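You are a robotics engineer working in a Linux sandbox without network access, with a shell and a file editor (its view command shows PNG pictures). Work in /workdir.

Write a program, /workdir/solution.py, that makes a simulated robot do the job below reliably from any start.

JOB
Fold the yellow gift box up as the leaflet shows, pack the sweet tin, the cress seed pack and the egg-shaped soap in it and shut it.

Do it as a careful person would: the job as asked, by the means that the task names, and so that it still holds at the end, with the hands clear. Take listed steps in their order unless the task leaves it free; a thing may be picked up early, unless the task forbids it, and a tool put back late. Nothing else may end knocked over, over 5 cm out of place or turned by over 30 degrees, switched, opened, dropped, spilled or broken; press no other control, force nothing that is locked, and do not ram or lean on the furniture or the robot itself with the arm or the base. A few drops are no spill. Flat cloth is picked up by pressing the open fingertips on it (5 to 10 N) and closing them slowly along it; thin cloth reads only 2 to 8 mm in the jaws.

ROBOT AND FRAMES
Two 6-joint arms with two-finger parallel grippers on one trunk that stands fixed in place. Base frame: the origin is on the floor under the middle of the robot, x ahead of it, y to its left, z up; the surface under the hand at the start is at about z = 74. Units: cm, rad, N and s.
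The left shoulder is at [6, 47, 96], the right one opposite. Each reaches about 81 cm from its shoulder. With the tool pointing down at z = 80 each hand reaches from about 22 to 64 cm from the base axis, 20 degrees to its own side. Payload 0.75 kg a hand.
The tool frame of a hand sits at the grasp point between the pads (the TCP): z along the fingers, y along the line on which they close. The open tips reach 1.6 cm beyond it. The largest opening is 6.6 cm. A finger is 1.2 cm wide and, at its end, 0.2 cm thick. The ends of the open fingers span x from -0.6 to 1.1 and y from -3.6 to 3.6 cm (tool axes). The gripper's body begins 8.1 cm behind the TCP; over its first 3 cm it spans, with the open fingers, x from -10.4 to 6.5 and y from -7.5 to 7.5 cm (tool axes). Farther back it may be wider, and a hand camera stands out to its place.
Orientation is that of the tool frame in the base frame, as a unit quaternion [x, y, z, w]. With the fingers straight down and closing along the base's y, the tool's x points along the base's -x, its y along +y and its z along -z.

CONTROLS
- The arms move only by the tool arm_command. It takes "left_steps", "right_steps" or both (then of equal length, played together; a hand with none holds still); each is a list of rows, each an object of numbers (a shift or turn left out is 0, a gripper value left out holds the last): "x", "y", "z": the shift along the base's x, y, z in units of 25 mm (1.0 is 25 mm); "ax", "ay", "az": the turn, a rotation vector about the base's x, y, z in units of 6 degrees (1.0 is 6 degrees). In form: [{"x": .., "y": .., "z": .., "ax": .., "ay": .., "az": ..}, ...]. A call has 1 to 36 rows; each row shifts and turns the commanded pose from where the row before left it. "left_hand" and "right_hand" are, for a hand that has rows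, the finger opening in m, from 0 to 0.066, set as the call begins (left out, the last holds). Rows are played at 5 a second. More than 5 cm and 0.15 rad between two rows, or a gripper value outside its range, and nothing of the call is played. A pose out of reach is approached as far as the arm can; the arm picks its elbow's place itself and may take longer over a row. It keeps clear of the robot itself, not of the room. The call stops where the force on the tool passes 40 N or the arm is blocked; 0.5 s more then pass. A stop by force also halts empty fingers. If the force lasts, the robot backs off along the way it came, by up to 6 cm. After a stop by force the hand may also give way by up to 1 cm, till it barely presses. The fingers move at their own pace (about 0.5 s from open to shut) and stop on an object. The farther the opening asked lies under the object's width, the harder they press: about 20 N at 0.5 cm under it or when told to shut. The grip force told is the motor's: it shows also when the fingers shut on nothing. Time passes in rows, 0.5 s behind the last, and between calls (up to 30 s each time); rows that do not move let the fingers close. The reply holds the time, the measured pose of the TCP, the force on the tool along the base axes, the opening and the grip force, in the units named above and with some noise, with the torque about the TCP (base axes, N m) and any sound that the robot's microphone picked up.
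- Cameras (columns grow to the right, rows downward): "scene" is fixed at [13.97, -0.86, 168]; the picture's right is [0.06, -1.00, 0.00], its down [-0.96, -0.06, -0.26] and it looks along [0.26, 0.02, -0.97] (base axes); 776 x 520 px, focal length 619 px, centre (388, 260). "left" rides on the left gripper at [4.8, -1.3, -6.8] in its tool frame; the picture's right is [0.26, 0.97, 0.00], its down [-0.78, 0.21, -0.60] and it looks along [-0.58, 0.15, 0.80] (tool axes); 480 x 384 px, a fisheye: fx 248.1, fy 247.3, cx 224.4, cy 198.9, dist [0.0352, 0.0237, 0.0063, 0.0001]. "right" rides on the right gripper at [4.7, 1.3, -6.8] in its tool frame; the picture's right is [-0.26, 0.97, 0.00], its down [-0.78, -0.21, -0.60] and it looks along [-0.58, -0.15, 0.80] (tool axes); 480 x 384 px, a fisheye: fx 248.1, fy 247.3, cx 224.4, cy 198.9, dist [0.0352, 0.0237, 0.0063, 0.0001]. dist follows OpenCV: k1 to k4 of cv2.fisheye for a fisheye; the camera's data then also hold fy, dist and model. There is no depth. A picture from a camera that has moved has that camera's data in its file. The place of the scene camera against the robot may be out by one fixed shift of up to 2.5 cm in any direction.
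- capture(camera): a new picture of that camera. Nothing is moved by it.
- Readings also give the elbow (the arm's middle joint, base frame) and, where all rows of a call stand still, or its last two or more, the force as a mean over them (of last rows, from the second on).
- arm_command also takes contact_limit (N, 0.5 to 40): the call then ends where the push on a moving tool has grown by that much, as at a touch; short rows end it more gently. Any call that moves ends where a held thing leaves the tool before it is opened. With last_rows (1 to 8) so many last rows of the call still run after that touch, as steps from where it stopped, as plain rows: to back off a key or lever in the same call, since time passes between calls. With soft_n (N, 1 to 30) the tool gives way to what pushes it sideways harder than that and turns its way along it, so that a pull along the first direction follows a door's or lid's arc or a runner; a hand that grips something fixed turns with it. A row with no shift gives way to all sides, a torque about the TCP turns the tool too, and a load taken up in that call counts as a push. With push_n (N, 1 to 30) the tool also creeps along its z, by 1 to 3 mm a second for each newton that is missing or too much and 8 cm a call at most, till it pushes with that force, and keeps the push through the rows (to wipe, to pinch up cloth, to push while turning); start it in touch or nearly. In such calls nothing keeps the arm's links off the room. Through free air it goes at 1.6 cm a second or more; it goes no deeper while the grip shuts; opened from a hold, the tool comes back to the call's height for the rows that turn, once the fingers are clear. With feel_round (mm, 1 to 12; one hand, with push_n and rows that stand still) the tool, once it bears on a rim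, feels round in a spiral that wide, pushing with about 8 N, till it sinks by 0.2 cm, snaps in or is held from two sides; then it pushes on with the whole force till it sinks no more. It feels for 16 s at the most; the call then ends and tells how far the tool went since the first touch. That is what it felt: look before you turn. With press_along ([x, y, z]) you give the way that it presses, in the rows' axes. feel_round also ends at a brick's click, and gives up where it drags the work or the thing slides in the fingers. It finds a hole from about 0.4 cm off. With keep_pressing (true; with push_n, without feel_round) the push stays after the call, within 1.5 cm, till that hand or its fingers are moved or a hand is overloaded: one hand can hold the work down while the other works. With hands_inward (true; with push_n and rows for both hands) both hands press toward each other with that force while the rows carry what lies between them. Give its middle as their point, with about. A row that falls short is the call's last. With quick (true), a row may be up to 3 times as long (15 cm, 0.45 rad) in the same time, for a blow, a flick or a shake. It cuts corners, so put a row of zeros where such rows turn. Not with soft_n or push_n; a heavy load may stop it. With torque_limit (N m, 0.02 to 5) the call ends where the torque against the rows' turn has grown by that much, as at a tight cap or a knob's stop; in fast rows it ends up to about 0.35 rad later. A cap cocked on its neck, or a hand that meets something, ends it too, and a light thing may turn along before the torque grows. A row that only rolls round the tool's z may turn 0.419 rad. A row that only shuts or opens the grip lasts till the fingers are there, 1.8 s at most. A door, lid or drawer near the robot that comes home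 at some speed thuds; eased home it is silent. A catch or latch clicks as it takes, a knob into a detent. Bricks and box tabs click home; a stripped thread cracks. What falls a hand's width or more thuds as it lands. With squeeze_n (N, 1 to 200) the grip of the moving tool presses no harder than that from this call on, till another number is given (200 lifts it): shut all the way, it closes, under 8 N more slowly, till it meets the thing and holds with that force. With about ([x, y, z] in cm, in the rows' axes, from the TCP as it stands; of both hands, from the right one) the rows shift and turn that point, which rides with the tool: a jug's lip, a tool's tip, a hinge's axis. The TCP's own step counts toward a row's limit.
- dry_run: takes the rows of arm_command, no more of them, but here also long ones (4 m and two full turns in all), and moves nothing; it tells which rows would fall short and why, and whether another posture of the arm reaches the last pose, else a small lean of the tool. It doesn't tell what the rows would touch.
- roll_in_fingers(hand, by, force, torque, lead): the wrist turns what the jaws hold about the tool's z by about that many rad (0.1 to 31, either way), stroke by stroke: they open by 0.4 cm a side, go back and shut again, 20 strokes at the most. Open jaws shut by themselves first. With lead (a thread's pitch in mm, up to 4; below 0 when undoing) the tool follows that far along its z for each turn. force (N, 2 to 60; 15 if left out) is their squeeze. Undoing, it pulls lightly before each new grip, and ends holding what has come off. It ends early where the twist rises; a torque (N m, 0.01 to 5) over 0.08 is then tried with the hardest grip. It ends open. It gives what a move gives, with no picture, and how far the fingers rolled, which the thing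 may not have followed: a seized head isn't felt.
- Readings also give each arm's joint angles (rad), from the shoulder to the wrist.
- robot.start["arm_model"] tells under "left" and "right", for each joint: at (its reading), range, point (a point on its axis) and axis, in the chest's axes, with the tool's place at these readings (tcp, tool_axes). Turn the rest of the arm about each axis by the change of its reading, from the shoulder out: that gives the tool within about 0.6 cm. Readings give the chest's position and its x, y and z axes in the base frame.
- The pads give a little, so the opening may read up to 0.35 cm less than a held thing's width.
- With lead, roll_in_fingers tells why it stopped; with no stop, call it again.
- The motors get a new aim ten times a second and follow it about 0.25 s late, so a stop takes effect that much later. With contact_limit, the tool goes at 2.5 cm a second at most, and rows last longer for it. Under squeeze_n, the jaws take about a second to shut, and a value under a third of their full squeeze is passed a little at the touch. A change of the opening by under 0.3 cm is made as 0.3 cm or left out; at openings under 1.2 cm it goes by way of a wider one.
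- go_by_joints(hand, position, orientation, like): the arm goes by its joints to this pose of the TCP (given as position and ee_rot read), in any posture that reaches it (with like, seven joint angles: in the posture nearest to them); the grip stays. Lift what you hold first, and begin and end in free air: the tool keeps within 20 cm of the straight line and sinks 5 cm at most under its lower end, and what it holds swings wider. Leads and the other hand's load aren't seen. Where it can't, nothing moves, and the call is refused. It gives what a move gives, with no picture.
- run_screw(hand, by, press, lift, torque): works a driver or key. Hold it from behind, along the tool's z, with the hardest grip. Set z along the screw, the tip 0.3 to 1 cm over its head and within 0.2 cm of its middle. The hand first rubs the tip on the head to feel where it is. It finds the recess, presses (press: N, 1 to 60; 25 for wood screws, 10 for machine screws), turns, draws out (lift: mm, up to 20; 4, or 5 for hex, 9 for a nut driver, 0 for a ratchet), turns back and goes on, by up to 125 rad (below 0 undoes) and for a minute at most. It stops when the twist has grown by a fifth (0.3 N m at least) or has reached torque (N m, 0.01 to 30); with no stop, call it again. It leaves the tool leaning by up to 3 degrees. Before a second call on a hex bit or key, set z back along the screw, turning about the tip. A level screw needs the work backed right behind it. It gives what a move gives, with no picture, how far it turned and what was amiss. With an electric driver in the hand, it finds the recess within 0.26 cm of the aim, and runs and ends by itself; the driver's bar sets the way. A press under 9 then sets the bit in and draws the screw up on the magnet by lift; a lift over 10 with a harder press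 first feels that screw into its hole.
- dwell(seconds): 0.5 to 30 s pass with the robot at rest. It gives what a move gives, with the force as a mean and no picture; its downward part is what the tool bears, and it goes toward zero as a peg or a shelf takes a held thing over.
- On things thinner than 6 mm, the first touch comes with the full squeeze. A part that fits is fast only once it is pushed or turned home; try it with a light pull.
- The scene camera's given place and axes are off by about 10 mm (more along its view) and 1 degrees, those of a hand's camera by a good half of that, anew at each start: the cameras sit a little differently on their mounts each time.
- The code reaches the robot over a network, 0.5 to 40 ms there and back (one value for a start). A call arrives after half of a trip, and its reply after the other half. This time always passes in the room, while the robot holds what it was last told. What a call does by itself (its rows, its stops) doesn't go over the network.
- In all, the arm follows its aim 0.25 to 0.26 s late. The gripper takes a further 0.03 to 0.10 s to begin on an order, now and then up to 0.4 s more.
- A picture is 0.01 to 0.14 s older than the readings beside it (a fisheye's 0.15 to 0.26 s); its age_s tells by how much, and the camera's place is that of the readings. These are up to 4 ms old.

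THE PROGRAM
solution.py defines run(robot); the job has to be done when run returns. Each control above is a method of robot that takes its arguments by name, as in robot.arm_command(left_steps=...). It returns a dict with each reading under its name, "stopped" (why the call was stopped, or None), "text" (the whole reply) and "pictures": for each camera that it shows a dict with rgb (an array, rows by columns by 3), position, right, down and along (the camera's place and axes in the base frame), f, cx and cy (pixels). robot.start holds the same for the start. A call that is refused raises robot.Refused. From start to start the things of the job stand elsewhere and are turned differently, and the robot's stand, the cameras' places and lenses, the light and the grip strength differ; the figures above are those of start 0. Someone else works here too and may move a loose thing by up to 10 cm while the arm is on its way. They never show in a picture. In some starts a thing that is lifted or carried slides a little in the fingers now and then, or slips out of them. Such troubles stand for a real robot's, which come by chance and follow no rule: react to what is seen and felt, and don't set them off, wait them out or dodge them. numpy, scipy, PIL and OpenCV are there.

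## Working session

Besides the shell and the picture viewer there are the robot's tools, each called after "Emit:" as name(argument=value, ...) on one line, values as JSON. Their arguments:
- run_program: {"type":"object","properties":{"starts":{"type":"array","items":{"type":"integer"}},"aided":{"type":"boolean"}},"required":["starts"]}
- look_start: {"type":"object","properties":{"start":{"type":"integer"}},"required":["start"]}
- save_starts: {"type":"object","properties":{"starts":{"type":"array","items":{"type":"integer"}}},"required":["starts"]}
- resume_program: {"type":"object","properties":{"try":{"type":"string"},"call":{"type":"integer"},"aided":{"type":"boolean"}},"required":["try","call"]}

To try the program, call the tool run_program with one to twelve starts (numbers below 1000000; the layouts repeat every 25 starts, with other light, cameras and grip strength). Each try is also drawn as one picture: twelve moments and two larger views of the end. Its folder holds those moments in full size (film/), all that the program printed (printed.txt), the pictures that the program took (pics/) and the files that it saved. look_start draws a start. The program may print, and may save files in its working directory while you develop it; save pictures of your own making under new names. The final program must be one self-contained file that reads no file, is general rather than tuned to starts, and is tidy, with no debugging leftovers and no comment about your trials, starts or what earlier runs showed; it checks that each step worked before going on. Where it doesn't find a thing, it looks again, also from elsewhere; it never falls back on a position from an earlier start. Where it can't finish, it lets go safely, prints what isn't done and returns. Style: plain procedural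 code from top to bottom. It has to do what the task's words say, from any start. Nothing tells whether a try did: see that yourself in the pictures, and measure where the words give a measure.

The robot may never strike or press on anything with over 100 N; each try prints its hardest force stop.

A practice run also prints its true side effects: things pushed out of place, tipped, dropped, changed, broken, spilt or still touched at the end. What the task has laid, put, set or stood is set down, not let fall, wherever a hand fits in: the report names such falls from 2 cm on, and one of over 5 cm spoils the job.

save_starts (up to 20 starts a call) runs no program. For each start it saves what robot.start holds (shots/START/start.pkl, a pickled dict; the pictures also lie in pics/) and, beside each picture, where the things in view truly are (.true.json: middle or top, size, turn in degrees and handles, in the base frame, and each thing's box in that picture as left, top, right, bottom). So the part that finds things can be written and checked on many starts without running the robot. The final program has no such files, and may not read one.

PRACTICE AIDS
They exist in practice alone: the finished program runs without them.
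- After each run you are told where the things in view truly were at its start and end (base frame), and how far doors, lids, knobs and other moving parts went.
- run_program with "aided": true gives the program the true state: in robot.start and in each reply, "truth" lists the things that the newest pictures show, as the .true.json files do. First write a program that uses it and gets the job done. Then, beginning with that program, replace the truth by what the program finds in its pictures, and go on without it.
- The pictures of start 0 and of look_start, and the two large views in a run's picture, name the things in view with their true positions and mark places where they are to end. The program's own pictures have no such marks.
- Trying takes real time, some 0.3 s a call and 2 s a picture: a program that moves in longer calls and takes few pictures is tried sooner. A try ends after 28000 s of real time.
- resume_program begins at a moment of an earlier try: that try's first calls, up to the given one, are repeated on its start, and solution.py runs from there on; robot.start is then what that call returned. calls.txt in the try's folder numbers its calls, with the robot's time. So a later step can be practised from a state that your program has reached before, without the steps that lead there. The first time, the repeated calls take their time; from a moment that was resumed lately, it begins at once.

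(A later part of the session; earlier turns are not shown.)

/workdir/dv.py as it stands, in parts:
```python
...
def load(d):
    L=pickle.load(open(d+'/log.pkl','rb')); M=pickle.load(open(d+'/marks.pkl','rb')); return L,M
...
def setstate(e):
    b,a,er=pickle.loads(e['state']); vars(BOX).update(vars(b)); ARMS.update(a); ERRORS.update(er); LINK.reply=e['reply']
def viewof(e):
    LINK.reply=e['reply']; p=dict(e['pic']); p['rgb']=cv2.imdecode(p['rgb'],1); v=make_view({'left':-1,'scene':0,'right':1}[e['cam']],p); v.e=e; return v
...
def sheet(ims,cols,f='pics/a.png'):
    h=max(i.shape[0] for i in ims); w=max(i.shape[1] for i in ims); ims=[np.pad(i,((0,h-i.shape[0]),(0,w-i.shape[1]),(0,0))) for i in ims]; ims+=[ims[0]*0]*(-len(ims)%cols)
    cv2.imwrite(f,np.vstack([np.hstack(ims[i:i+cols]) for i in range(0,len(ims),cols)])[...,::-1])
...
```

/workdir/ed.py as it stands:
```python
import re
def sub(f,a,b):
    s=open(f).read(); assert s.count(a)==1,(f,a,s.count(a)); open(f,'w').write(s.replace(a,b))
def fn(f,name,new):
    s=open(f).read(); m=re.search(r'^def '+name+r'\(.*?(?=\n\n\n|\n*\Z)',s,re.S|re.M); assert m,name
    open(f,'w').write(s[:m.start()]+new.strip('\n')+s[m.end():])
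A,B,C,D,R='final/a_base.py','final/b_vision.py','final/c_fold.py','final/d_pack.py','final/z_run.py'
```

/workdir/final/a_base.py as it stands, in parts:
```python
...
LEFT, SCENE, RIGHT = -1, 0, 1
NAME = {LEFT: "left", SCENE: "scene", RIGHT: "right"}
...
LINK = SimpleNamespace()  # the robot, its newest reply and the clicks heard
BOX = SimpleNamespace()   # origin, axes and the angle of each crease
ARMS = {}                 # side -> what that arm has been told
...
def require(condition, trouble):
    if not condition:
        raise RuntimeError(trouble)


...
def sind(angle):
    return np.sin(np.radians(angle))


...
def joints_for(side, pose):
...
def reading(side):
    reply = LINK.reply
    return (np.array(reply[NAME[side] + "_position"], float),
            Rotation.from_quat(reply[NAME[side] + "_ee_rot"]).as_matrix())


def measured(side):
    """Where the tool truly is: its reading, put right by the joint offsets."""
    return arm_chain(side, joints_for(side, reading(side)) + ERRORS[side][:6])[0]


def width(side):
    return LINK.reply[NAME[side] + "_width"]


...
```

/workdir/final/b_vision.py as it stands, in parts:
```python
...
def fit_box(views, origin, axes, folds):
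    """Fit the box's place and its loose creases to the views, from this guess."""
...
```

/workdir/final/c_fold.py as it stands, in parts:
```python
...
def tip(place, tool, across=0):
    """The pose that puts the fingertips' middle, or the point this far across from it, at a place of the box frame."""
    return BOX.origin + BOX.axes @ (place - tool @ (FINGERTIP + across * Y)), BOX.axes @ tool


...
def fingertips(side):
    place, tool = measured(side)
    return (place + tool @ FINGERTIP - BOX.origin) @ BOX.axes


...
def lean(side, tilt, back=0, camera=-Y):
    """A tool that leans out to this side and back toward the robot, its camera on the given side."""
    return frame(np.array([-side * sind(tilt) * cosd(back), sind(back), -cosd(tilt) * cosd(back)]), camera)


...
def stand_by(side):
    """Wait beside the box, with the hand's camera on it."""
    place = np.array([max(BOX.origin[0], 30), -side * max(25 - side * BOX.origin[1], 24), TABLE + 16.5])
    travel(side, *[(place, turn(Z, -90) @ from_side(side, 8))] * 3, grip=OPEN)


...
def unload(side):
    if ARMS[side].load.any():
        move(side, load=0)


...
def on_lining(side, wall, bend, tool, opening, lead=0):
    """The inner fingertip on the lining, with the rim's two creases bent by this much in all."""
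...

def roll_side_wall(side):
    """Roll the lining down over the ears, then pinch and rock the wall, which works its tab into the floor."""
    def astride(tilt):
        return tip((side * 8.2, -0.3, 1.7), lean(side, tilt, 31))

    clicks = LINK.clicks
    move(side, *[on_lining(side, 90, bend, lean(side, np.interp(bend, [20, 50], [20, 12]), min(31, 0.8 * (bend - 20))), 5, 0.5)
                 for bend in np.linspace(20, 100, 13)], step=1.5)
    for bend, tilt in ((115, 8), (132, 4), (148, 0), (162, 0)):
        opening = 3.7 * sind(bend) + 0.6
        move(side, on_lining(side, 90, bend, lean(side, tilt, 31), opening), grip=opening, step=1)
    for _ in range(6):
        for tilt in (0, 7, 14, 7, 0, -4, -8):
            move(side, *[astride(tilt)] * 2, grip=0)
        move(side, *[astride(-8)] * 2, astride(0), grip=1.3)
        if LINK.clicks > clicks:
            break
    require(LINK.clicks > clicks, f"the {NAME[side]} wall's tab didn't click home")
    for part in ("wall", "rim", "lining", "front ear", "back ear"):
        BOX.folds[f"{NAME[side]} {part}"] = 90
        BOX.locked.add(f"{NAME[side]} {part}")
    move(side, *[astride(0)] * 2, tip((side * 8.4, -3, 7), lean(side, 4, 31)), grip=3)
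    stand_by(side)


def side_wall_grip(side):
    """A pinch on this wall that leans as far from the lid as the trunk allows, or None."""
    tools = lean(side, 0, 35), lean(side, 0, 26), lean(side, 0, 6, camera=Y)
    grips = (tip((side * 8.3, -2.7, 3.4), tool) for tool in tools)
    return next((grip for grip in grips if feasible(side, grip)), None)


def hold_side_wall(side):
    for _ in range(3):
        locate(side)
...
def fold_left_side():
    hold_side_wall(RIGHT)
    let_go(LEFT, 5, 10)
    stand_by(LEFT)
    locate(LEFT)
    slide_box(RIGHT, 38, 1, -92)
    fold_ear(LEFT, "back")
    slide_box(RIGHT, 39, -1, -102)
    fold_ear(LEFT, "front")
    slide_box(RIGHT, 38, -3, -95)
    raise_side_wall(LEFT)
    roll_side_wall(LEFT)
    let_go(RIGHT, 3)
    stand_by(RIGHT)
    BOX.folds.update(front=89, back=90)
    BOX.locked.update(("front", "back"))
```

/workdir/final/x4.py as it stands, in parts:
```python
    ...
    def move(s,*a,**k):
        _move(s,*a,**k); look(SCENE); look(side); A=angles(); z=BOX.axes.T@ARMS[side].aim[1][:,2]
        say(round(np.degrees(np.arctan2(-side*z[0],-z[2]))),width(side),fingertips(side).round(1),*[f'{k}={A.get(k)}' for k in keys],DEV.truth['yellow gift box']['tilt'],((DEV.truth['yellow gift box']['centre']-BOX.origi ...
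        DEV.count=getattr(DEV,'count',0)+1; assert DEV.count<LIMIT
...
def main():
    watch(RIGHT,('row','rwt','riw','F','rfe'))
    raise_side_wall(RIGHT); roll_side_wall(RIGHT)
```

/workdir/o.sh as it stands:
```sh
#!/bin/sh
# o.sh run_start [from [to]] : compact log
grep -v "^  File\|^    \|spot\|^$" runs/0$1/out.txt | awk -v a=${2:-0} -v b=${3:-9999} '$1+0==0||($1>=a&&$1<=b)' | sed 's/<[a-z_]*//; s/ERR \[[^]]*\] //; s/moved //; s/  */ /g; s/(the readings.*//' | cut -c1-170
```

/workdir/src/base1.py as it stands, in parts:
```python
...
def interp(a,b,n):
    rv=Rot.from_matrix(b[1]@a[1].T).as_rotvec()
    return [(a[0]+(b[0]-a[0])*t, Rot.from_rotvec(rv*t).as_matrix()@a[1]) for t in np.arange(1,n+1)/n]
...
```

```bash
cd /workdir
python - <<'E'
from ed import *
fn(C,'roll_side_wall','''
def roll_side_wall(side):
    """Roll the lining down over the ears."""
    move(side, *[on_lining(side, 90, bend, lean(side, np.interp(bend, [20, 50], [20, 12]), min(31, 0.8 * (bend - 20))), 5, 0.5)
                 for bend in np.linspace(20, 100, 13)], step=1.5)
    for bend, tilt in ((115, 8), (132, 4), (148, 0), (162, 0)):
        opening = 3.7 * sind(bend) + 0.6
        move(side, on_lining(side, 90, bend, lean(side, tilt, 31), opening), grip=opening, step=1)


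def lock_side_wall(side):
    """Pinch wall and lining and tilt the jaws inward, stroke by stroke: that works the tab down into the floor."""
    def astride(tilt):
        return tip(place, lean(side, tilt, 31))

    clicks, place = LINK.clicks, (side * 8.2, -0.3, 2.3)
    for _ in range(6):
        move(side, *[astride(0)] * 3, grip=0)
        jammed = width(side) > 0.65  # the tab stands on the floor, short of its slot; tilting outward lifts it
        for tilt in (7, 14, 7, 0) * jammed + (-4, -8, -11):
            move(side, *[astride(tilt)] * 2, load=-8 * Z)
        unload(side)
        move(side, grip=1.3)
        place = (side * 8.2, 0.4, 2.6)
        move(side, astride(0), step=0.5)
        if LINK.clicks > clicks:
            break
    require(LINK.clicks > clicks, f"the {NAME[side]} wall's tab didn't click home")
    for part in ("wall", "rim", "lining", "front ear", "back ear"):
        BOX.folds[f"{NAME[side]} {part}"] = 90
        BOX.locked.add(f"{NAME[side]} {part}")
    move(side, astride(0), tip((side * 8.4, -2.3, 7), lean(side, 4, 31)), grip=3)
    stand_by(side)
''')
sub(C,"    roll_side_wall(RIGHT)\n","    roll_side_wall(RIGHT)\n    lock_side_wall(RIGHT)\n")
sub(C,"    roll_side_wall(LEFT)\n","    roll_side_wall(LEFT)\n    lock_side_wall(LEFT)\n")
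E
for s in 48 49 45; do echo "--- $s"; ./o.sh 57_start$s | sed -n '/mark pack_all/,$p' | grep -v "Trace\|Runtime" | cut -c1-150; done
```

```text
--- 48
375 == mark pack_all t 695.0
377 centre_box [333, 331] at [37.7 -2.9] -97 [ 0. -0. 0.] tilt 0 
379 pinch fold_lid_flaps 0.09
381 fold_lid_flaps [492, 493] at [37.8 -3. ] -97 [ 0. -0. -0.1] tilt 0 
386 squeezed 1.29
391 squeezed 1.14
396 fold_lid_flaps [516, 518] at [38.3 -3. ] -96 [ 0.5 -0. 0.6] tilt 0 tuck=84 
400 squeezed 0.36
404 hold_side_wall [512, 510] at [38.2 -3. ] -97 [-0.1 0. -0.5] tilt 0 rlw=94 
406 pinch hold_side_wall 0.54
411 squeezed 3.9
413 == mark fold_lid_flaps t 775.8
415 bear slide_box 1 [ 8.22 -0.81 4.97] [ 8.21 -0.81 4.96]
418 slide_box [606, 605] at [41.3 6.7] -97 [ 3.3 -0.3 -1.7] tilt 0 riw=84 rwt=96 
420 see_lid [601, 603, 360, 354, 359, 453, 418] 0 
431 >> ['stopped in row 2 (left hand): the held thing left the tool; the commanded pose is now the measured one']
444 see_lid [26, 24, 26, 28, 29, 23, 33] 93 liw=82 llw=47 lwt=97 lid=9 tuck=75
444 == mark shut_lid t 823.5
451 END widths 6.6 6.6
--- 49
441 == mark pack_all t 771.3
443 centre_box [290, 294] at [37.4 -3.1] -95 [-0. 0.1 -0. ] tilt 0 
445 pinch fold_lid_flaps 0.1
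447 fold_lid_flaps [310, 311] at [37.2 -3.3] -95 [-0.3 -0.2 0.3] tilt 0 lbe=89 
452 >> ['stopped in row 1 (right hand): the held thing left the tool; the commanded pose is now the measured one']
454 squeezed 1.22
459 fold_lid_flaps [453, 454] at [37.7 -3.6] -95 [ 0.5 -0.3 -0.4] tilt 0 tuck=82 
463 squeezed 0.24
467 see_lid [280, 239, 296, 262, 294, 282, 250] 28 rlw=92
471 squeezed 0.0
475 see_lid [325, 228, 330, 286, 296, 274, 285] 27 
479 squeezed 4.28
483 hold_side_wall [315, 315] at [38.3 -2.8] -100 [-0.7 0.4 3.1] tilt 0 
485 pinch hold_side_wall 0.61
490 squeezed 0.1
494 see_lid [495, 496, 239, 221, 155, 196, 185] 3 
498 squeezed 0.31
500 == mark fold_lid_flaps t 915.6
502 bear slide_box 1 [ 8.56 -2.69 3.55] [ 8.42 -2.66 3.54]
505 slide_box [527, 529] at [38.4 6.8] -97 [ 0.4 -0.2 -1.6] tilt 0 
507 see_lid [547, 542, 258, 231, 182, 224, 236] 1 
529 see_lid [590, 621, 666, 698, 694, 640, 698] 46 llw=95 lid=46 tuck=87
547 see_lid [415, 367, 476, 542, 540, 435, 434] 53 B=91 lid=52 tuck=70
552 >> ["left hand out of reach, approached as far as the arm can: row 3 (row 3: the arm can't take that pose from this posture; short by 0.8 cm and 0
553 >> ["left hand out of reach, approached as far as the arm can: row 1 (row 1: the arm can't take that pose from this posture; short by 0.4 cm and 0
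558 >> ["left hand out of reach, approached as far as the arm can: row 1 (row 1: the arm can't take that pose from this posture; short by 1.0 cm and 0
559 >> ["left hand out of reach, approached as far as the arm can: row 1 (row 1: the arm can't take that pose from this posture; short by 1.2 cm and 0
560 >> ["left hand out of reach, approached as far as the arm can: row 1 (row 1: the arm can't take that pose from this posture; short by 1.0 cm and 0
561 >> ["left hand out of reach, approached as far as the arm can: row 1 (row 1: the arm can't take that pose from this posture; short by 0.9 cm and 0
562 >> ["left hand out of reach, approached as far as the arm can: row 1 (row 1: the arm can't take that pose from this posture; short by 1.0 cm and 0
563 >> ["left hand out of reach, approached as far as the arm can: row 1 (row 1: the arm can't take that pose from this posture; short by 0.8 cm and 0
566 END lid=68 tuck=87 widths 4.05 6.56
--- 45
400 == mark pack_all t 722.7
402 centre_box [313, 314] at [38.2 -1.6] -98 [ 0. 0. -0.] tilt 0 
404 pinch fold_lid_flaps 0.1
406 fold_lid_flaps [519, 518] at [38.3 -1.9] -98 [ 0.1 -0.2 -0.2] tilt 0 
411 squeezed 1.25
416 fold_lid_flaps [521, 520] at [38.8 -1.7] -98 [0.5 0.2 0.3] tilt 0 tuck=81 
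420 squeezed 0.4
424 hold_side_wall [530, 537] at [38.8 -1.6] -98 [ 0. 0. -0.5] tilt 0 rlw=92 
426 pinch hold_side_wall 0.55
431 squeezed 0.4
433 == mark fold_lid_flaps t 793.1
435 bear slide_box 1 [ 8.45 -2.38 3.55] [ 8.29 -2.36 3.52]
438 slide_box [529, 530] at [38.2 7.2] -95 [ 0.2 0.2 -0.1] tilt 0 
440 see_lid [552, 603, 315, 302, 324, 389, 374] 0 
462 see_lid [774, 773, 655, 642, 722, 768, 783] 87 llw=91 lid=90 tuck=89
462 == mark shut_lid t 835.2
469 END widths 6.6 6.55
```

```bash
cd /workdir && for d in runs/054_* runs/057_*; do echo -n "${d#runs/0} "; grep "squeezed" $d/out.txt | awk '{printf "%s ",$3}'; echo -n " | "; grep "pinch" $d/out.txt | awk '{printf "%s ",$NF}'; echo; done; cat > t41.py <<'E'
from dv import *
np.set_printoptions(precision=1,suppress=True,linewidth=200)
d=glob.glob('runs/0'+sys.argv[1])[0]; L,M=load(d); a,b=map(int,sys.argv[2:4])
for e in L:
    if e['call']!='arm_command' or not a<=e['n']<=b: continue
    setstate(e); r=e['reply']
    print(e['n'],*[f"| {NAME[s][0]} {width(s)} {fingertips(s)} d{(measured(s)[0]-ARMS[s].aim[0])@BOX.axes} F{(r[NAME[s]+'_wrist_force']@BOX.axes).round().astype(int)} {r[NAME[s]+'_finger_force']}" for s in(-1,1)],(r['stopped'] or '')[:30])
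E
python t41.py 57_start48 405 416; python t41.py 57_start45 426 432;  python t41.py 57_start49 485 499
```

```text
54_start1 0.36 0.29 0.36 0.1 0.36  | 0.0 0.0 0.09 0.09 0.09 0.54 
54_start2 0.3 0.28 0.37 0.35 1.15 1.31 1.17 0.37 0.37  | 0.09 0.07 0.07 0.55 0.07 0.55 
54_start25 0.34 0.32 0.36 0.34 1.2 0.36 0.34  | 0.08 0.08 0.08 0.55 0.08 0.55 
54_start28 0.34 0.3 0.36 0.34 1.35 0.38 0.42  | 0.07 0.09 0.07 0.55 0.07 0.55 
54_start29 0.36 0.33 0.36 0.34  | 0.07 0.09 0.07 0.55 
54_start31 0.34 0.29 0.36 0.31 1.19 0.36 0.43  | 0.0 0.08 0.08 0.08 0.55 0.08 0.55 
54_start32 0.36 0.32 0.38 0.36 1.28 0.36 0.36  | 0.1 0.1 0.1 0.58 0.1 0.56 
54_start33 0.36 0.34 0.37 0.34 1.22 0.36 0.39  | 0.09 0.1 0.09 0.54 0.09 0.54 
54_start34 0.34 0.3 0.38 0.36 1.26 0.28 0.36  | 0.12 0.1 0.08 0.56 0.08 0.56 
54_start36 0.35 0.32 0.35 0.32 1.18 0.32 0.38  | 0.06 0.1 0.06 0.54 0.06 0.54 
57_start1 0.36 0.27 0.37 0.1 0.34 1.16 0.34 0.36  | 0.09 0.09 0.0 0.09 0.54 0.09 0.54 
57_start29 0.34 0.34 0.38 0.34 1.19 0.38 0.36  | 0.0 0.07 0.11 0.07 0.55 0.07 0.55 
57_start32 0.36 0.36 0.36 0.36 1.22 0.32 0.34  | 0.1 0.1 0.1 0.56 0.08 0.56 
57_start38 0.34 0.3  | 0.08 0.09 0.08 
57_start40 0.38 0.3  | 0.08 0.08 0.08 
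57_start43 0.39 0.36 0.39 0.36 1.23 0.33 0.45  | 0.12 0.09 0.09 0.57 0.09 0.57 
57_start45 0.35 0.33 0.33 0.1 0.33 1.25 0.4 0.4  | 0.07 0.1 0.07 0.55 0.1 0.55 
57_start46 0.37 0.31 0.37 0.09 0.34  | 0.0 0.09 0.09 0.09 0.56 
57_start47 0.36 0.33  | 0.09 0.09 0.09 
57_start48 0.33 0.27 0.33 0.33 1.29 1.14 0.36 3.9  | 0.09 0.09 0.09 0.54 0.09 0.54 
57_start49 0.37 0.34 0.34 0.34 1.22 0.24 0.0 4.28 0.1 0.31  | 0.0 0.1 0.1 0.1 0.58 0.1 0.61 
405 | l 0.09 [-7.2  5.9 11.2] d[-0.9  1.2 -0.1] F[-4  1  0] 32.4 | r 3.3 [ 7.3 -3.1  5.5] d[-0.9 -0.4  2.1] F[ 19 -14  30] 0.0 
406 | l 0.09 [-7.3  6.  11.2] d[-1.   1.3 -0.1] F[-4  1  1] 33.4 | r 0.54 [ 7.3 -2.6  5. ] d[-1.   0.1  1.6] F[13 -9 28] 33.2 
407 | l 5.01 [-13.4   4.9  14.5] d[ 0.2  0.3 -0.2] F[ 3 11 -6] 0.1 | r 0.54 [ 7.3 -2.5  5.1] d[-1.   0.1  1.6] F[11 -9 27] 32.7 
408 | l 6.0 [-11.3   9.6   9.2] d[-0.3  0.3  0.1] F[ -4 -10   4] 0.0 | r 0.54 [ 7.2 -2.5  5. ] d[-1.   0.2  1.6] F[ 9 -8 26] 33.4 
409 | l 6.03 [-5.9  5.1  9.2] d[ 0.2 -0.1  0.1] F[ -5 -12   4] 0.2 | r 0.57 [ 7.1 -2.4  5. ] d[-1.1  0.2  1.6] F[ 8 -6 24] 33.2 
410 | l 6.03 [-5.9  5.2  9.2] d[0.  0.1 0.1] F[-1 -1  3] 0.0 | r 0.57 [ 7.1 -2.4  5. ] d[-1.1  0.2  1.6] F[ 8 -6 24] 32.8 
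411 | l 3.9 [-5.5  5.2  9.2] d[0.3 0.2 0.1] F[ 1 -1  0] 32.0 | r 0.54 [ 7.1 -2.4  5. ] d[-1.2  0.3  1.6] F[ 7 -6 22] 33.1 
412 | l 6.6 [-12.3   5.   11.7] d[-0.  -0.  -0.3] F[ 3 10 -6] 0.0 | r 0.54 [ 7.  -2.3  5. ] d[-1.2  0.3  1.6] F[ 7 -4 23] 32.5 
413 | l 6.6 [-26.6  -3.1  14.7] d[ 0.2  0.  -0.1] F[ 4 11 -1] 0.0 | r 0.54 [ 7.  -2.3  5. ] d[-1.2  0.3  1.6] F[ 4 -5 22] 32.4 
414 | l 6.6 [-16.8  -1.4  14.7] d[ 0.2 -0.  -0.1] F[ 4  8 -1] 0.1 | r 0.54 [ 8.2 -0.8  5. ] d[-0.   1.8  1.6] F[13 -1 18] 33.0 
415 | l 6.6 [-16.8  -1.4  14.7] d[ 0.2 -0.1 -0.1] F[ 4  9 -2] 0.1 | r 0.54 [ 8.2 -0.8  5. ] d[-0.1  1.8  1.8] F[ 6  0 26] 32.9 
416 | l 6.6 [-24.6  -2.4  14.6] d[ 0.4 -0.3 -0.2] F[ 4  9 -1] 0.0 | r 0.54 [ 8.2 -0.8  5. ] d[-0.1  1.9 -0. ] F[ 7 -1 26] 32.6 
426 | l 0.1 [-6.   5.  11.4] d[0.2 0.5 0.1] F[0 4 1] 28.5 | r 0.55 [ 8.4 -2.5  3.5] d[0.1 0.2 0.1] F[ 9 -3  6] 32.4 
427 | l 5.03 [-13.7   4.8  14.3] d[-0.2  0.4 -0.4] F[ 3 10 -5] 0.0 | r 0.55 [ 8.2 -2.5  3.5] d[-0.1  0.2  0.1] F[ 8 -3  4] 33.6 
428 | l 6.03 [-10.7   9.4   9.2] d[0.3 0.1 0.1] F[ -3 -11   5] 0.0 | r 0.55 [ 8.2 -2.5  3.5] d[-0.1  0.2  0.1] F[ 7 -3  4] 33.1 
429 | l 6.03 [-6.4  5.4  9. ] d[-0.3  0.2 -0.1] F[ -5 -10   4] 0.2 | r 0.55 [ 8.2 -2.5  3.5] d[-0.1  0.2  0.1] F[ 6 -2  4] 33.2 
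430 | l 6.03 [-6.1  5.2  9. ] d[-0.2  0.2 -0.1] F[1 3 2] 0.2 | r 0.55 [ 8.1 -2.5  3.5] d[-0.1  0.2  0.1] F[ 6 -2  5] 33.6 
431 | l 0.4 [-6.   5.1  9. ] d[-0.1  0.1 -0.1] F[ 0 -1  1] 32.9 | r 0.55 [ 8.2 -2.5  3.5] d[-0.1  0.2  0.1] F[ 5 -2  4] 33.1 
432 | l 6.6 [-12.3   5.1  11.5] d[-0.   0.1 -0.5] F[ 3 10 -6] 0.0 | r 0.55 [ 8.1 -2.5  3.5] d[-0.2  0.2  0.1] F[ 5 -1  3] 33.0 
485 | l 0.1 [-6.9  4.  11.5] d[-0.6  0.2  0.2] F[-1  1 -1] 27.5 | r 0.61 [ 8.3 -2.5  3.5] d[-0.   0.2  0.1] F[11 -3  7] 28.4 
486 | l 4.96 [-13.5   3.1  14.4] d[ 0.  -0.  -0.2] F[ 3 10 -6] 0.1 | r 0.58 [ 8.2 -2.5  3.5] d[-0.   0.2  0.1] F[ 8 -3  6] 28.5 
487 | l 5.95 [-10.8   7.2   8.5] d[ 0.2 -0.3 -0.1] F[ -4 -12   4] 0.0 | r 0.58 [ 8.2 -2.4  3.5] d[-0.1  0.2  0.1] F[ 7 -2  7] 28.2 
488 | l 5.95 [-6.3  3.5  8.6] d[-0.2  0.1 -0.1] F[ -7 -10   4] 0.2 | r 0.58 [ 8.2 -2.5  3.5] d[-0.1  0.2  0.1] F[ 6 -2  6] 28.4 
489 | l 5.95 [-6.1  3.5  8.6] d[-0.2  0.2 -0.1] F[-2 -3  1] 0.1 | r 0.58 [ 8.2 -2.4  3.5] d[-0.1  0.2  0.1] F[ 5 -2  6] 27.6 
490 | l 0.1 [-6.5  4.1  8.7] d[-0.6  0.8  0. ] F[-1  2  1] 28.0 | r 0.58 [ 8.  -2.6  3.5] d[-0.3  0.1  0.1] F[ 5 -2  6] 27.5 
491 | l 6.6 [-12.5   3.6  11.3] d[-0.3  0.3 -0.3] F[ 4 10 -6] 0.2 | r 0.58 [ 8.  -2.6  3.5] d[-0.3  0.1  0.1] F[ 4 -2  6] 27.5 
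492 | l 6.6 [-26.7  -4.5  14.7] d[-0.2  0.  -0.1] F[ 3  8 -1] 0.0 | r 0.58 [ 8.  -2.6  3.5] d[-0.3  0.1  0.1] F[ 3 -2  6] 27.6 
495 | l 5.98 [-10.7   9.1   8.9] d[ 0.3 -0.  -0.2] F[ -5 -12   5] 0.0 | r 0.54 [ 8.2 -2.8  3.5] d[-0.3  0.1  0.1] F[ 2 -2  5] 27.7 
496 | l 5.98 [-6.4  5.2  9.1] d[-0.4  0.2 -0. ] F[ -5 -10   4] 0.1 | r 0.54 [ 8.2 -2.7  3.5] d[-0.3  0.1  0.1] F[ 2 -2  6] 28.3 
497 | l 5.98 [-6.4  5.3  9.1] d[-0.5  0.5 -0. ] F[0 4 0] 0.6 | r 0.54 [ 8.2 -2.7  3.5] d[-0.3  0.1  0.1] F[ 2 -2  6] 28.4 
498 | l 0.31 [-6.2  5.1  9. ] d[-0.3  0.3 -0.1] F[0 5 0] 28.1 | r 0.54 [ 8.2 -2.7  3.5] d[-0.3  0.2  0.1] F[ 2 -2  6] 28.5 
499 | l 6.6 [-12.2   4.8  12.1] d[-0. -0.  0.] F[ 5 11 -6] 0.1 | r 0.54 [ 8.2 -2.7  3.5] d[-0.3  0.2  0.1] F[ 2 -1  5] 27.6 
```

```bash
cd /workdir && python t41.py 57_start48 397 404; python - <<'E'
from dv import *
np.set_printoptions(precision=2,suppress=True,linewidth=200)
L,M=load('runs/057_start48'); ims=[]
for e in L:
    if e['n'] in (402,405,414):
        setstate(e); print(e['n'],e['reply']['right_joint angles'],joints_for(1,reading(1)),(BOX.axes.T@measured(1)[1])[:,2],(BOX.axes.T@ARMS[1].aim[1])[:,2])
    if e['call']=='capture' and e['n'] in (403,404,417,418):
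        setstate(e); v=viewof(e); im=v.lens['rgb']
        ims.append(cv2.resize(im[110:330,240:515],(480,384)) if e['cam']=='scene' else im)
sheet(ims,2)
E
```

```text
397 | l 0.09 [-6.2  5.  11.2] d[ 0.   0.4 -0.1] F[ 0 -1  1] 32.6 | r 5.97 [11.   9.2 11.5] d[-0. -0.  0.] F[ 4 -8  4] 0.0 
398 | l 0.09 [-6.2  4.9 11.2] d[ 0.1  0.3 -0.1] F[-2  0  1] 33.3 | r 5.97 [ 6.4  5.3 11.3] d[ 0.3  0.2 -0.2] F[ 8 -7  4] 0.0 
399 | l 0.09 [-6.2  4.9 11.2] d[ 0.1  0.3 -0.1] F[-1  0  2] 33.1 | r 5.97 [ 6.2  5.2 11.3] d[ 0.3  0.2 -0.2] F[ 5 -4  3] 0.1 
400 | l 0.09 [-6.2  5.  11.2] d[ 0.1  0.3 -0.1] F[-2  0  1] 32.6 | r 0.36 [ 5.8  4.8 11.4] d[-0.1 -0.2 -0.1] F[ 4 -2  2] 33.3 
401 | l 0.09 [-6.2  5.  11.2] d[ 0.1  0.3 -0.1] F[ 1 -1  1] 33.0 | r 6.57 [12.4  5.1 14.5] d[0.1 0.1 0. ] F[-4  7 -6] 0.1 
402 | l 0.09 [-6.2  5.  11.2] d[ 0.1  0.3 -0.1] F[0 0 1] 33.2 | r 6.57 [25.   2.7 14.9] d[ 0.   0.1 -0. ] F[-6 10 -1] 0.1 
402 [0.485, 0.138, 0.0, 1.944, 0.14, 0.965, -1.162] [ 0.49  0.14  1.95  0.14  0.96 -1.16] [-0.14 -0.01 -0.99] [-0.14 -0.01 -0.99]
405 [1.199, 0.532, 0.0, 1.85, -0.939, 0.733, 2.0] [ 1.2   0.53  1.85 -0.94  0.73  2.  ] [-0.03  0.59 -0.81] [-0.    0.57 -0.82]
414 [1.227, 0.773, 0.0, 1.395, -0.798, 0.895, 1.805] [ 1.23  0.77  1.4  -0.8   0.89  1.81] [-0.01  0.6  -0.8 ] [ 0.    0.57 -0.82]
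```

View /workdir/pics/a.png

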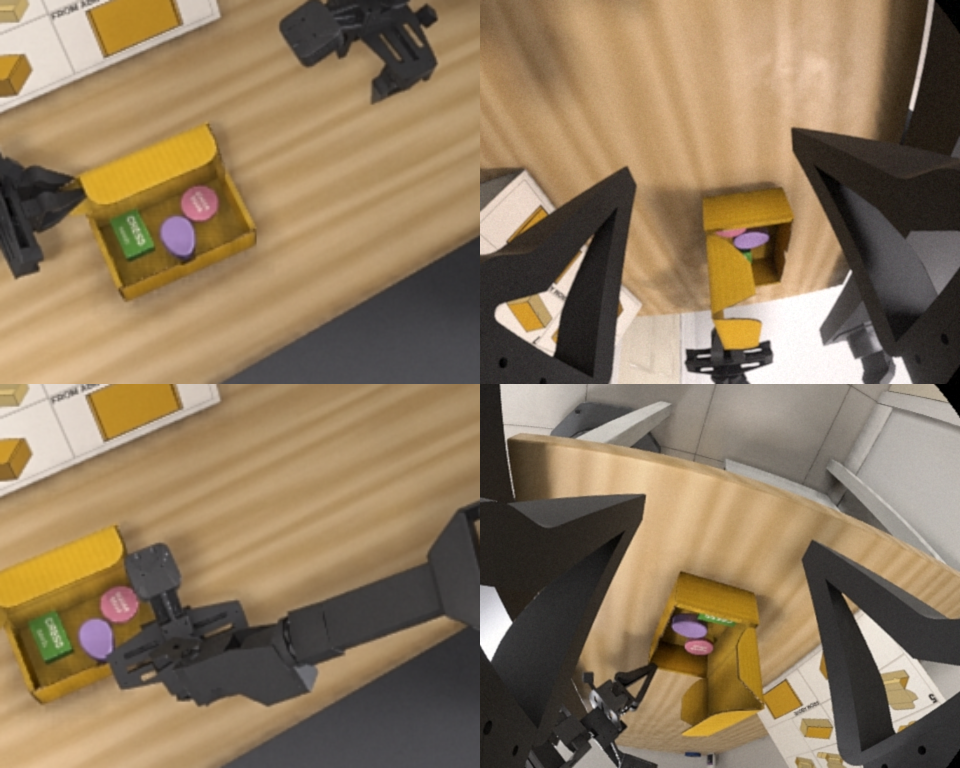

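```bash
cd /workdir; python t41.py 57_start49 508 526 | cut -c1-75; python t41.py 57_start45 441 459 | cut -c1-75
```

```text
508 | l 5.98 [-0.6  5.  17.7] d[-0.2  0.2  0.4] F[0 1 3] 0.0 | r 0.54 [ 8.2
509 | l 6.02 [-0.3  4.8 13.6] d[0.2 0.  0.2] F[-6 -7  2] 0.0 | r 0.54 [ 8.2
510 | l 5.98 [-0.4  4.  13.4] d[ 0.1 -0.2  0.1] F[-10 -15   0] 0.2 | r 0.54
511 | l 1.7 [-0.4  4.  13.3] d[ 0.1 -0.1  0.1] F[ -7 -13   1] 2.0 | r 0.54 
512 | l 1.7 [-0.4  4.1 13.3] d[ 0.1 -0.1  0. ] F[ -7 -12   1] 2.2 | r 0.54 
513 | l 1.67 [-0.4  4.1 13.3] d[ 0.1 -0.1  0. ] F[ -7 -11   1] 1.6 | r 2.96
514 | l 1.67 [-0.4  4.1 13.3] d[ 0.1 -0.1  0.1] F[ -7 -11   0] 2.0 | r 2.96
515 | l 1.67 [-0.4  4.2 13.3] d[ 0.1 -0.   0. ] F[-6 -8  1] 1.8 | r 6.56 [3
516 | l 1.67 [-0.5 -2.9  7.2] d[ 0.  -0.1  0.1] F[2 0 5] 1.6 | r 6.56 [30.5
517 | l 2.35 [-0.4 -3.   7. ] d[0.1 0.1 0. ] F[-1 -1 -1] 2.3 | r 6.56 [30.5
518 | l 2.79 [-0.4 -3.3  6.9] d[ 0.1  0.1 -0.1] F[ 0 -1  0] 2.1 | r 6.56 [3
519 | l 3.13 [-0.3 -3.5  7. ] d[ 0.2  0.1 -0. ] F[-1  0 -5] 1.3 | r 6.56 [3
520 | l 4.05 [-0.3 -4.   7.3] d[0.2 0.2 0.1] F[-6 -7  2] 0.0 | r 6.56 [30.5
521 | l 3.98 [-0.  -4.1  6.8] d[0.4 0.6 1.4] F[-3 -4 20] 0.1 | r 6.56 [30.5
522 | l 4.01 [-0.  -4.   6.8] d[0.4 0.6 1.4] F[-5 -4 24] 0.0 | r 6.56 [30.5
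523 | l 4.01 [-0.  -4.   6.8] d[0.4 0.6 1.4] F[-9 -7 18] 0.0 | r 6.56 [30.5
524 | l 4.05 [-0.5 -4.5  8.1] d[ 0.   0.1 -0.3] F[ 1  2 -5] 0.6 | r 6.56 [3
525 | l 6.6 [-24.8  -2.9  14.5] d[ 0.1  0.  -0.4] F[ 3  7 -3] 0.0 | r 6.56 
441 | l 6.0 [-0.4  5.3 17.5] d[0.1 0.1 0.2] F[0 1 3] 0.1 | r 0.55 [ 8.5 -2.
442 | l 6.0 [-0.3  5.3 13.9] d[0.2 0.3 0.5] F[ 1 -1  4] 0.5 | r 0.55 [ 8.5 
443 | l 6.0 [-0.4  4.5 13.3] d[0.1 0.1 0.1] F[-10 -12   1] 0.1 | r 0.55 [ 8
444 | l 1.75 [-0.4  4.5 13.3] d[0.  0.1 0.1] F[ -8 -13  -1] 1.9 | r 0.55 [ 
445 | l 1.75 [-0.4  4.5 13.3] d[0.  0.1 0.1] F[ -8 -10   0] 1.3 | r 0.55 [ 
446 | l 1.75 [-0.4  4.5 13.3] d[0.1 0.1 0.1] F[ -8 -11   2] 1.9 | r 3.05 [ 
447 | l 1.75 [-0.4  4.5 13.3] d[0.1 0.1 0.1] F[-5 -6  2] 1.6 | r 3.05 [20.1
448 | l 1.75 [-0.4  4.5 13.3] d[0.1 0.1 0.1] F[-4 -4  2] 1.5 | r 6.55 [30.9
449 | l 1.77 [-0.5 -2.9  7. ] d[-0.  -0.1 -0.2] F[0 0 5] 1.8 | r 6.55 [30.9
450 | l 2.33 [-0.6 -2.9  6.9] d[-0.1  0.1 -0.1] F[ 0 -2  1] 1.6 | r 6.55 [3
451 | l 2.77 [-0.6 -3.2  6.9] d[-0.1  0.1 -0.1] F[-1  0  1] 1.4 | r 6.55 [3
452 | l 3.1 [-0.5 -3.6  7. ] d[ 0.  -0.  -0.1] F[ 1  0 -5] 0.6 | r 6.55 [30
453 | l 4.0 [-0.5 -4.   7.2] d[-0.1  0.2  0. ] F[-5 -5  3] 0.9 | r 6.55 [30
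454 | l 4.0 [-0.6 -4.5  5.5] d[-0.1  0.1  0.1] F[1 0 5] 0.1 | r 6.55 [30.9 
455 | l 4.03 [-0.7 -4.7  5.1] d[-0.2 -0.  -0.3] F[1 1 7] 0.7 | r 6.55 [30.9
456 | l 4.0 [-0.8 -4.7  5.1] d[-0.3 -0.  -0.3] F[-6 -5  3] 0.3 | r 6.55 [30
457 | l 4.0 [-0.6 -4.4  8.2] d[-0.1  0.3 -0.2] F[ 0  1 -5] 0.0 | r 6.55 [30
458 | l 6.6 [-24.9  -2.3  14.7] d[ 0.  -0.1 -0.2] F[ 2  7 -2] 0.1 | r 6.55 
```

```bash
cd /workdir && cat t31.py | head -20; python t31.py 57 | cut -c1-200;  python t31.py 54 | cut -c1-200; grep -v "^  " runs/057_start49/out.txt | sed -n '/mark fold_left_side/,/mark pack_all/p' | sed 's/<[a-z_]*//; s/  */ /g' | cut -c1-130
```

```text
import pickle,glob,sys,numpy as np
for d in sorted(sum((glob.glob('runs/0'+a+'*') for a in sys.argv[1:]),[])):
    L=pickle.load(open(d+'/log.pkl','rb')); last={}; s=''
    for e in L:
        T=e.get('truth',{})
        if 'yellow gift box' not in T or e.get('cam')!='scene': continue
        b=T['yellow gift box']; a=np.radians(b['yaw']); R=np.array([[np.cos(a),-np.sin(a),0],[np.sin(a),np.cos(a),0],[0,0,1]])
        for n in('sweet tin','cress seed pack','egg-shaped soap'):
            if n not in T: continue
            c=(np.array(T[n]['centre'])-b['centre'])@R
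            if abs(c[0])<9 and abs(c[1])<6 and e['n']>200 and (n not in last or np.linalg.norm(c-last[n])>.3):
                last[n]=c; s+=f" {e['n']}{n[-4:]}({c[0]:.1f},{c[1]:.1f},{c[2]:.1f},t{T[n]['tilt']})"
    print(d[9:],s)
start1  338 tin(4.3,2.0,1.0,t0) 364pack(-4.3,1.9,1.0,t0) 383 tin(4.7,2.2,1.0,t0) 383soap(0.6,-1.0,1.0,t0)
start29  369 tin(3.9,2.0,1.0,t0) 388pack(-4.7,1.2,1.0,t0) 407soap(0.1,-1.0,1.0,t0) 424pack(-5.0,1.3,1.0,t0)
start32  342 tin(4.3,2.1,1.0,t0) 369pack(-4.4,1.4,1.0,t0) 396 tin(4.6,2.2,1.0,t0) 396soap(0.5,-1.4,1.0,t0)
start38 
start40 
start43  335 tin(4.2,2.3,1.0,t0) 361pack(-4.5,1.6,1.0,t0) 380 tin(4.5,2.4,1.0,t0) 380soap(0.4,-0.9,1.0,t0) 423 tin(4.8,2.4,1.0,t0) 423soap(0.7,-0.7,1.0,t0)
start45  346 tin(3.8,1.9,1.0,t0) 372pack(-4.5,1.8,1.0,t0) 398 tin(4.5,2.0,1.0,t0) 398soap(0.7,-0.7,1.0,t0)
start46 
start47 
start48  328 tin(4.3,2.0,1.0,t0) 354pack(-4.6,2.1,1.0,t0) 373soap(0.2,-0.8,1.0,t0) 417 tin(4.6,2.2,1.0,t0) 442 tin(4.9,2.1,1.0,t0) 442soap(0.8,-0.3,1.0,t0)
start49  376 tin(4.3,1.9,1.0,t0) 402pack(-4.4,2.3,1.0,t0) 428 tin(4.6,2.0,1.0,t0) 428pack(-4.9,2.1,1.0,t0) 428soap(0.1,-0.6,1.0,t0) 474 tin(4.2,0.3,1.1,t0) 474soap(-0.6,-1.4,1.0,t0) 482pack(-5.2,1.9,1
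start1 
start2  331 tin(4.2,2.3,1.0,t0) 350pack(-4.4,2.3,1.0,t0) 370soap(0.5,-0.2,1.0,t0)
start25  370 tin(4.2,1.9,1.0,t0) 396pack(-4.5,1.6,1.0,t0) 416soap(0.3,-0.8,1.0,t0) 478 tin(4.5,2.0,1.0,t0)
start28  323 tin(4.1,1.6,1.0,t0) 350pack(-4.4,1.7,1.0,t0) 377 tin(4.8,1.8,1.0,t0) 377soap(0.7,-0.9,1.0,t0) 439pack(-4.7,1.8,1.0,t0)
start29 
start31  347 tin(4.0,1.7,1.0,t0) 374pack(-4.7,1.8,1.0,t0) 394 tin(4.6,1.9,1.0,t0) 394soap(0.6,-0.8,1.0,t0) 433 tin(4.8,1.6,1.0,t0)
start32  342 tin(4.3,2.0,1.0,t0) 369pack(-4.4,1.6,1.0,t0) 395pack(-4.8,1.6,1.0,t0) 395soap(0.1,-0.7,1.0,t0) 434soap(0.4,-0.5,1.0,t0)
start33  341 tin(3.9,2.0,1.0,t0) 368pack(-4.6,2.0,1.0,t0) 387 tin(4.6,2.2,1.0,t0) 387soap(0.3,-0.4,1.0,t0)
start34  326 tin(4.3,1.7,1.0,t0) 353pack(-4.4,1.2,1.0,t0) 380pack(-4.7,1.3,1.0,t0) 380soap(0.3,-1.2,1.0,t0) 406 tin(4.4,2.0,1.0,t0)
start36  327 tin(4.3,1.7,1.0,t0) 353pack(-4.6,1.7,1.0,t0) 373 tin(4.7,1.7,1.0,t0) 373soap(0.6,-1.2,1.0,t0) 413 tin(4.9,2.0,1.1,t0)
357 == mark fold_left_side t 647.0
359 centre_box [484, 482] at [37.2 -3. ] -95 moved [-0.3 -0.2 -1.4] ERR [ 0. -0.1 0.2] tilt 0 lfe=89 liw=92 low=90 lwt=87 
360 spot sweet scene [ 54.4 -46.4 -0. ] ERR [ 0.2 -0. ]
362 spot sweet right [ 59.3 -47.4 -0. ] ERR [-1.3 0.5]
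364 spot sweet right [ 60.6 -47.7 90. ] ERR [-0. 0.2]
370 centre_box [474, 469] at [37.2 -3. ] -95 moved [-0. -0. -0.] ERR [-0. -0.1 0.1] tilt 0 
377 centre_box [471, 478] at [37.1 -3.2] -95 moved [-0.1 -0.2 -0. ] ERR [ 0. -0.2 0.1] tilt 0 
378 spot sweet scene [38.4 -7.5 90. ] ERR [-0.2 -0.1]
380 centre_box [458, 457] at [37.2 -3.2] -95 moved [ 0. -0. -0.] ERR [ 0.1 -0.2 0. ] tilt 0 
387 spot cress right [ 44.9 -46.5 1. ] ERR [ 0. -0.]
390 spot cress right [ 45.1 -46.4 1.2] ERR [0.2 0.1]
396 centre_box [303, 308] at [37.4 -3.2] -95 moved [ 0.2 -0.1 0. ] ERR [ 0.3 -0.2 0.1] tilt 0 
403 centre_box [279, 280] at [37.4 -3.2] -95 moved [-0. 0.1 -0.2] ERR [ 0.3 -0.2 -0.2] tilt 0 
404 spot cress scene [39.5 1.3 85. ] ERR [-0.3 0.1]
406 centre_box [315, 310] at [37.4 -3.2] -95 moved [ 0. -0.1 0.4] ERR [ 0.3 -0.2 0.2] tilt 0 
413 spot soap right [ 35.8 -46.3 113.3] ERR [ 0. -0.1]
416 spot soap right [ 35.8 -46.3 108.5] ERR [ 0. -0.1]
422 centre_box [282, 284] at [37.4 -3.1] -95 moved [0. 0.1 0. ] ERR [ 0.3 -0.1 0.2] tilt 0 
429 centre_box [312, 310] at [37.5 -3.1] -95 moved [ 0. -0. -0.1] ERR [ 0.3 -0.1 1.1] tilt 0 
440 spot soap right [36.5 -3. 78.6] ERR [-0.1 0. ]
441 == mark pack_all t 771.3
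```

```bash
cd /workdir && cat > t42.py <<'E'
from dv import *
np.set_printoptions(precision=1,suppress=True,linewidth=200)
for d in sorted(sum((glob.glob('runs/0'+a) for a in sys.argv[1:]),[])):
    L,M=load(d)
    if 'pack_all' not in M: continue
    n0=M['pack_all'][0]; s=''; last=0
    for p,e in zip(L,L[1:]):
        r=e['reply']
        if e['n']>n0 and e['call']=='arm_command' and 1<r['right_width']<1.5 and r['left_width']<.3:
            s+=f" {r['right_width']}/{r['right_finger_force']}{'S'*bool(r['stopped'])}"; last=e['n']
    C=[e for e in L if e['n']>last and e['call']=='capture'][:2]
    if len(C)<2: print(d,s); continue
    setstate(C[0]); V=[viewof(e) for e in C]; F=[fit_box(V,BOX.origin,BOX.axes,{**BOX.folds,'tuck':g}) for g in(0,20,40,60,80,100)]
    print(d[6:],s,'| true',C[1]['truth']['yellow gift box tuck flap']['now'],[f"{f[0]}:{f[3]['tuck']:.0f}" for f in F])
E
python t42.py 52_* 54_* 57_* | tr -d "'"
```

```text
52_start1  1.17/2.1 | true 80.6 [458:16, 509:27, 503:40, 499:60, 500:79, 499:100]
52_start10  1.27/5.2S 1.27/6.1 | true 80.7 [463:7, 454:20, 453:40, 453:61, 462:82, 450:100]
52_start12  1.2/3.4S 1.2/2.5 | true 81.1 [441:13, 493:21, 470:40, 471:60, 477:80, 476:100]
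52_start14  1.18/2.9 | true 83.7 [254:0, 252:20, 255:40, 264:61, 257:80, 250:98]
52_start16  1.17/2.3S 1.17/2.1 | true 81.3 [323:4, 311:20, 305:40, 308:61, 310:79, 306:100]
52_start19  1.22/3.1 | true 81.4 [468:13, 519:20, 510:40, 514:61, 527:84, 512:98]
52_start2  1.29/5.7S 1.29/5.4 | true 81.3 [417:8, 412:20, 406:40, 410:60, 432:83, 405:100]
52_start5  1.22/3.2S 1.2/2.3 | true 82.3 [342:10, 383:19, 378:40, 378:60, 388:84, 379:99]
54_start2  1.15/0.8 1.31/0.6 1.17/2.3 | true 87.0 [434:8, 458:21, 457:40, 454:60, 459:83, 452:95]
54_start25  1.2/2.8 | true 82.0 [475:20, 533:27, 527:40, 523:60, 522:80, 520:100]
54_start28  1.35/2.4 | true 76.8 [451:9, 472:20, 471:40, 469:61, 473:78, 471:100]
54_start31  1.19/2.0 | true 81.9 [445:13, 492:21, 483:40, 484:61, 482:80, 483:100]
54_start32  1.28/1.2 | true 79.1 [501:7, 550:20, 548:40, 553:62, 556:80, 553:99]
54_start33  1.26/3.1S 1.22/1.8 | true 81.1 [467:12, 512:21, 504:40, 512:60, 516:82, 503:100]
54_start34  1.26/3.3S 1.26/3.6 | true 80.2 [436:5, 430:20, 431:40, 445:61, 455:84, 437:96]
54_start36  1.18/2.1S 1.18/2.4 | true 83.0 [484:14, 502:20, 499:40, 499:61, 504:83, 494:98]
57_start1  1.16/2.7 | true 82.1 [447:0, 515:27, 492:40, 493:61, 491:80, 491:100]
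57_start29  1.19/2.7 | true 81.6 [473:11, 526:22, 521:40, 516:60, 527:83, 507:100]
57_start32  1.26/3.0S 1.26/2.9 1.22/2.3 | true 83.1 [494:6, 549:21, 547:40, 551:60, 571:84, 558:98]
57_start43  1.26/2.7S 1.26/2.8 1.23/2.5 | true 84.8 [487:18, 542:25, 526:40, 526:60, 528:83, 528:100]
57_start45  1.25/4.4 | true 80.7 [510:9, 515:21, 508:40, 513:60, 522:83, 510:99]
57_start48  1.29/0.4 1.14/2.6 | true 84.5 [468:17, 530:26, 519:40, 517:59, 515:83, 514:100]
57_start49  1.22/2.8S 1.22/2.6 1.22/2.4 | true 82.3 [419:7, 437:20, 440:40, 443:60, 457:82, 450:100]
```

```bash
cd /workdir && cat > t43.py <<'E'
from dv import *
np.set_printoptions(precision=1,suppress=True,linewidth=200)
for d in sorted(sum((glob.glob('runs/0'+a) for a in sys.argv[1:]),[])):
    L,M=load(d); s=''; last={-1:-9,1:-9}
    for e in L:
        if e['call']!='arm_command' or e['n']<=M['prepare'][0]: continue
        setstate(e); r=e['reply']
        for k in(-1,1):
            F=np.linalg.norm(r[NAME[k]+'_wrist_force']+ARMS[k].load); g=measured(k)[0]-ARMS[k].aim[0]
            if F>24 or np.linalg.norm(g)>1.5:
                stage=e.get('who') or next((q for q,v in M.items() if v[0]>=e['n']),'?')[:11]
                if e['n']>last[k]+6: s+=f" [{e['n']} {stage} {NAME[k][0]} F{F:.0f} {g@BOX.axes}]"
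                last[k]=e['n']
    if s: print(d[6:],re.sub(' +',' ',s))
E
python t43.py 54_* 57_* | cut -c1-420
```

```text
54_start1  [132 raise_back_ r F12 [-2.1 -0.8 0.3]] [149 raise_back_ r F12 [-1.9 -0.9 0.2]] [170 raise_back_ r F12 [-2. -0.7 0.2]] [343 ? r F10 [ 0. 2.6 -3.9]]
54_start2  [140 raise_back_ r F12 [-1.9 -0.6 0.3]]
54_start25  [139 raise_back_ r F11 [-2.1 -0.8 0.5]] [153 raise_back_ r F11 [-1.8 -0.7 0.4]] [170 raise_back_ r F11 [-1.8 -0.6 0.4]] [351 pack_all r F4 [ 5.8 6.7 -0. ]]
54_start28  [139 raise_back_ r F12 [-1.9 -0.6 0.4]] [235 fold_right_ r F25 [-0.2 0.4 1. ]]
54_start29  [140 raise_back_ r F11 [-1.9 -0.8 0.3]] [236 fold_right_ r F16 [-0.2 0.7 1.4]] [248 ? l F10 [0.2 0.8 1.4]] [306 ? l F25 [0.1 0.5 1. ]] [319 ? l F30 [0.2 0.6 1.5]] [330 ? l F26 [0.2 0.5 1. ]]
54_start31  [146 raise_back_ r F14 [-2. -0.9 0.4]] [166 raise_back_ r F12 [-1.9 -0.7 0.4]]
54_start32  [131 raise_back_ r F11 [-2. -0.7 0.4]] [146 raise_back_ r F12 [-1.8 -0.6 0.3]] [243 fold_right_ r F16 [-0.1 0.8 1.3]] [252 fold_left_s l F10 [0.4 0.7 1.4]] [311 fold_left_s l F14 [0.2 0.7 1.4]] [315 fold_left_s r F11 [-0.4 0.8 1.5]]
54_start33  [138 raise_back_ r F12 [-2.3 -0.8 0.5]] [154 raise_back_ r F11 [-1.9 -0.7 0.4]] [403 fold_lid_fl r F10 [-0.6 0.2 1.6]]
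54_start34  [143 raise_back_ r F11 [-2. -0.6 0.4]] [252 fold_left_s r F18 [0.1 1.1 1. ]] [396 fold_lid_fl r F11 [-0.3 0.4 1.5]]
54_start36  [142 raise_back_ r F12 [-2. -0.6 0.3]] [389 fold_lid_fl r F11 [-0.5 0.4 1.5]]
57_start1  [134 raise_back_ r F12 [-2.1 -0.5 0.3]]
57_start29  [137 raise_back_ r F12 [-1.8 -1. 0.3]] [158 raise_back_ r F11 [-1.8 -0.8 0.3]] [342 pack_all r F2 [13.2 5.5 0.1]]
57_start32  [131 raise_back_ r F11 [-2. -0.7 0.4]] [144 raise_back_ r F11 [-1.7 -0.8 0.4]] [161 raise_back_ r F11 [-1.8 -0.6 0.2]]
57_start38  [143 raise_back_ r F10 [-1.9 -0.7 0.4]]
57_start40  [150 raise_back_ r F11 [-1.9 -0.7 0.3]] [165 raise_back_ r F12 [-1.8 -0.7 0.2]]
57_start43  [140 raise_back_ r F12 [-1.8 -0.7 0.4]] [409 fold_lid_fl r F10 [-0.9 -0.4 1.8]] [419 shut_lid r F21 [0.5 1.2 0.9]]
57_start45  [134 raise_back_ r F12 [-1.7 -0.7 0.5]]
57_start46  [141 raise_back_ r F13 [-2. -0.7 0.4]] [159 raise_back_ r F11 [-2. -0.6 0.4]] [350 ? l F24 [-0.1 0.3 0.7]] [374 ? l F26 [-0.2 0.1 0.7]]
57_start47  [140 raise_back_ r F11 [-2. -0.7 0.4]]
57_start48  [140 raise_back_ r F7 [-1.5 0.2 1.3]] [405 fold_lid_fl l F4 [-0.9 1.2 -0.1]] [405 fold_lid_fl r F38 [-0.9 -0.4 2.1]] [429 shut_lid l F30 [-0. 2.4 3.4]]
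57_start49  [130 raise_back_ r F11 [-2. -0.7 0.4]] [148 raise_back_ r F11 [-1.8 -0.7 0.3]] [163 raise_back_ r F11 [-1.8 -0.8 0.3]] [264 fold_right_ r F25 [-0. -0.2 0.3]] [521 ? l F21 [0.4 0.6 1.4]] [552 ? l F2 [0.1 1.4 2.7]]
```

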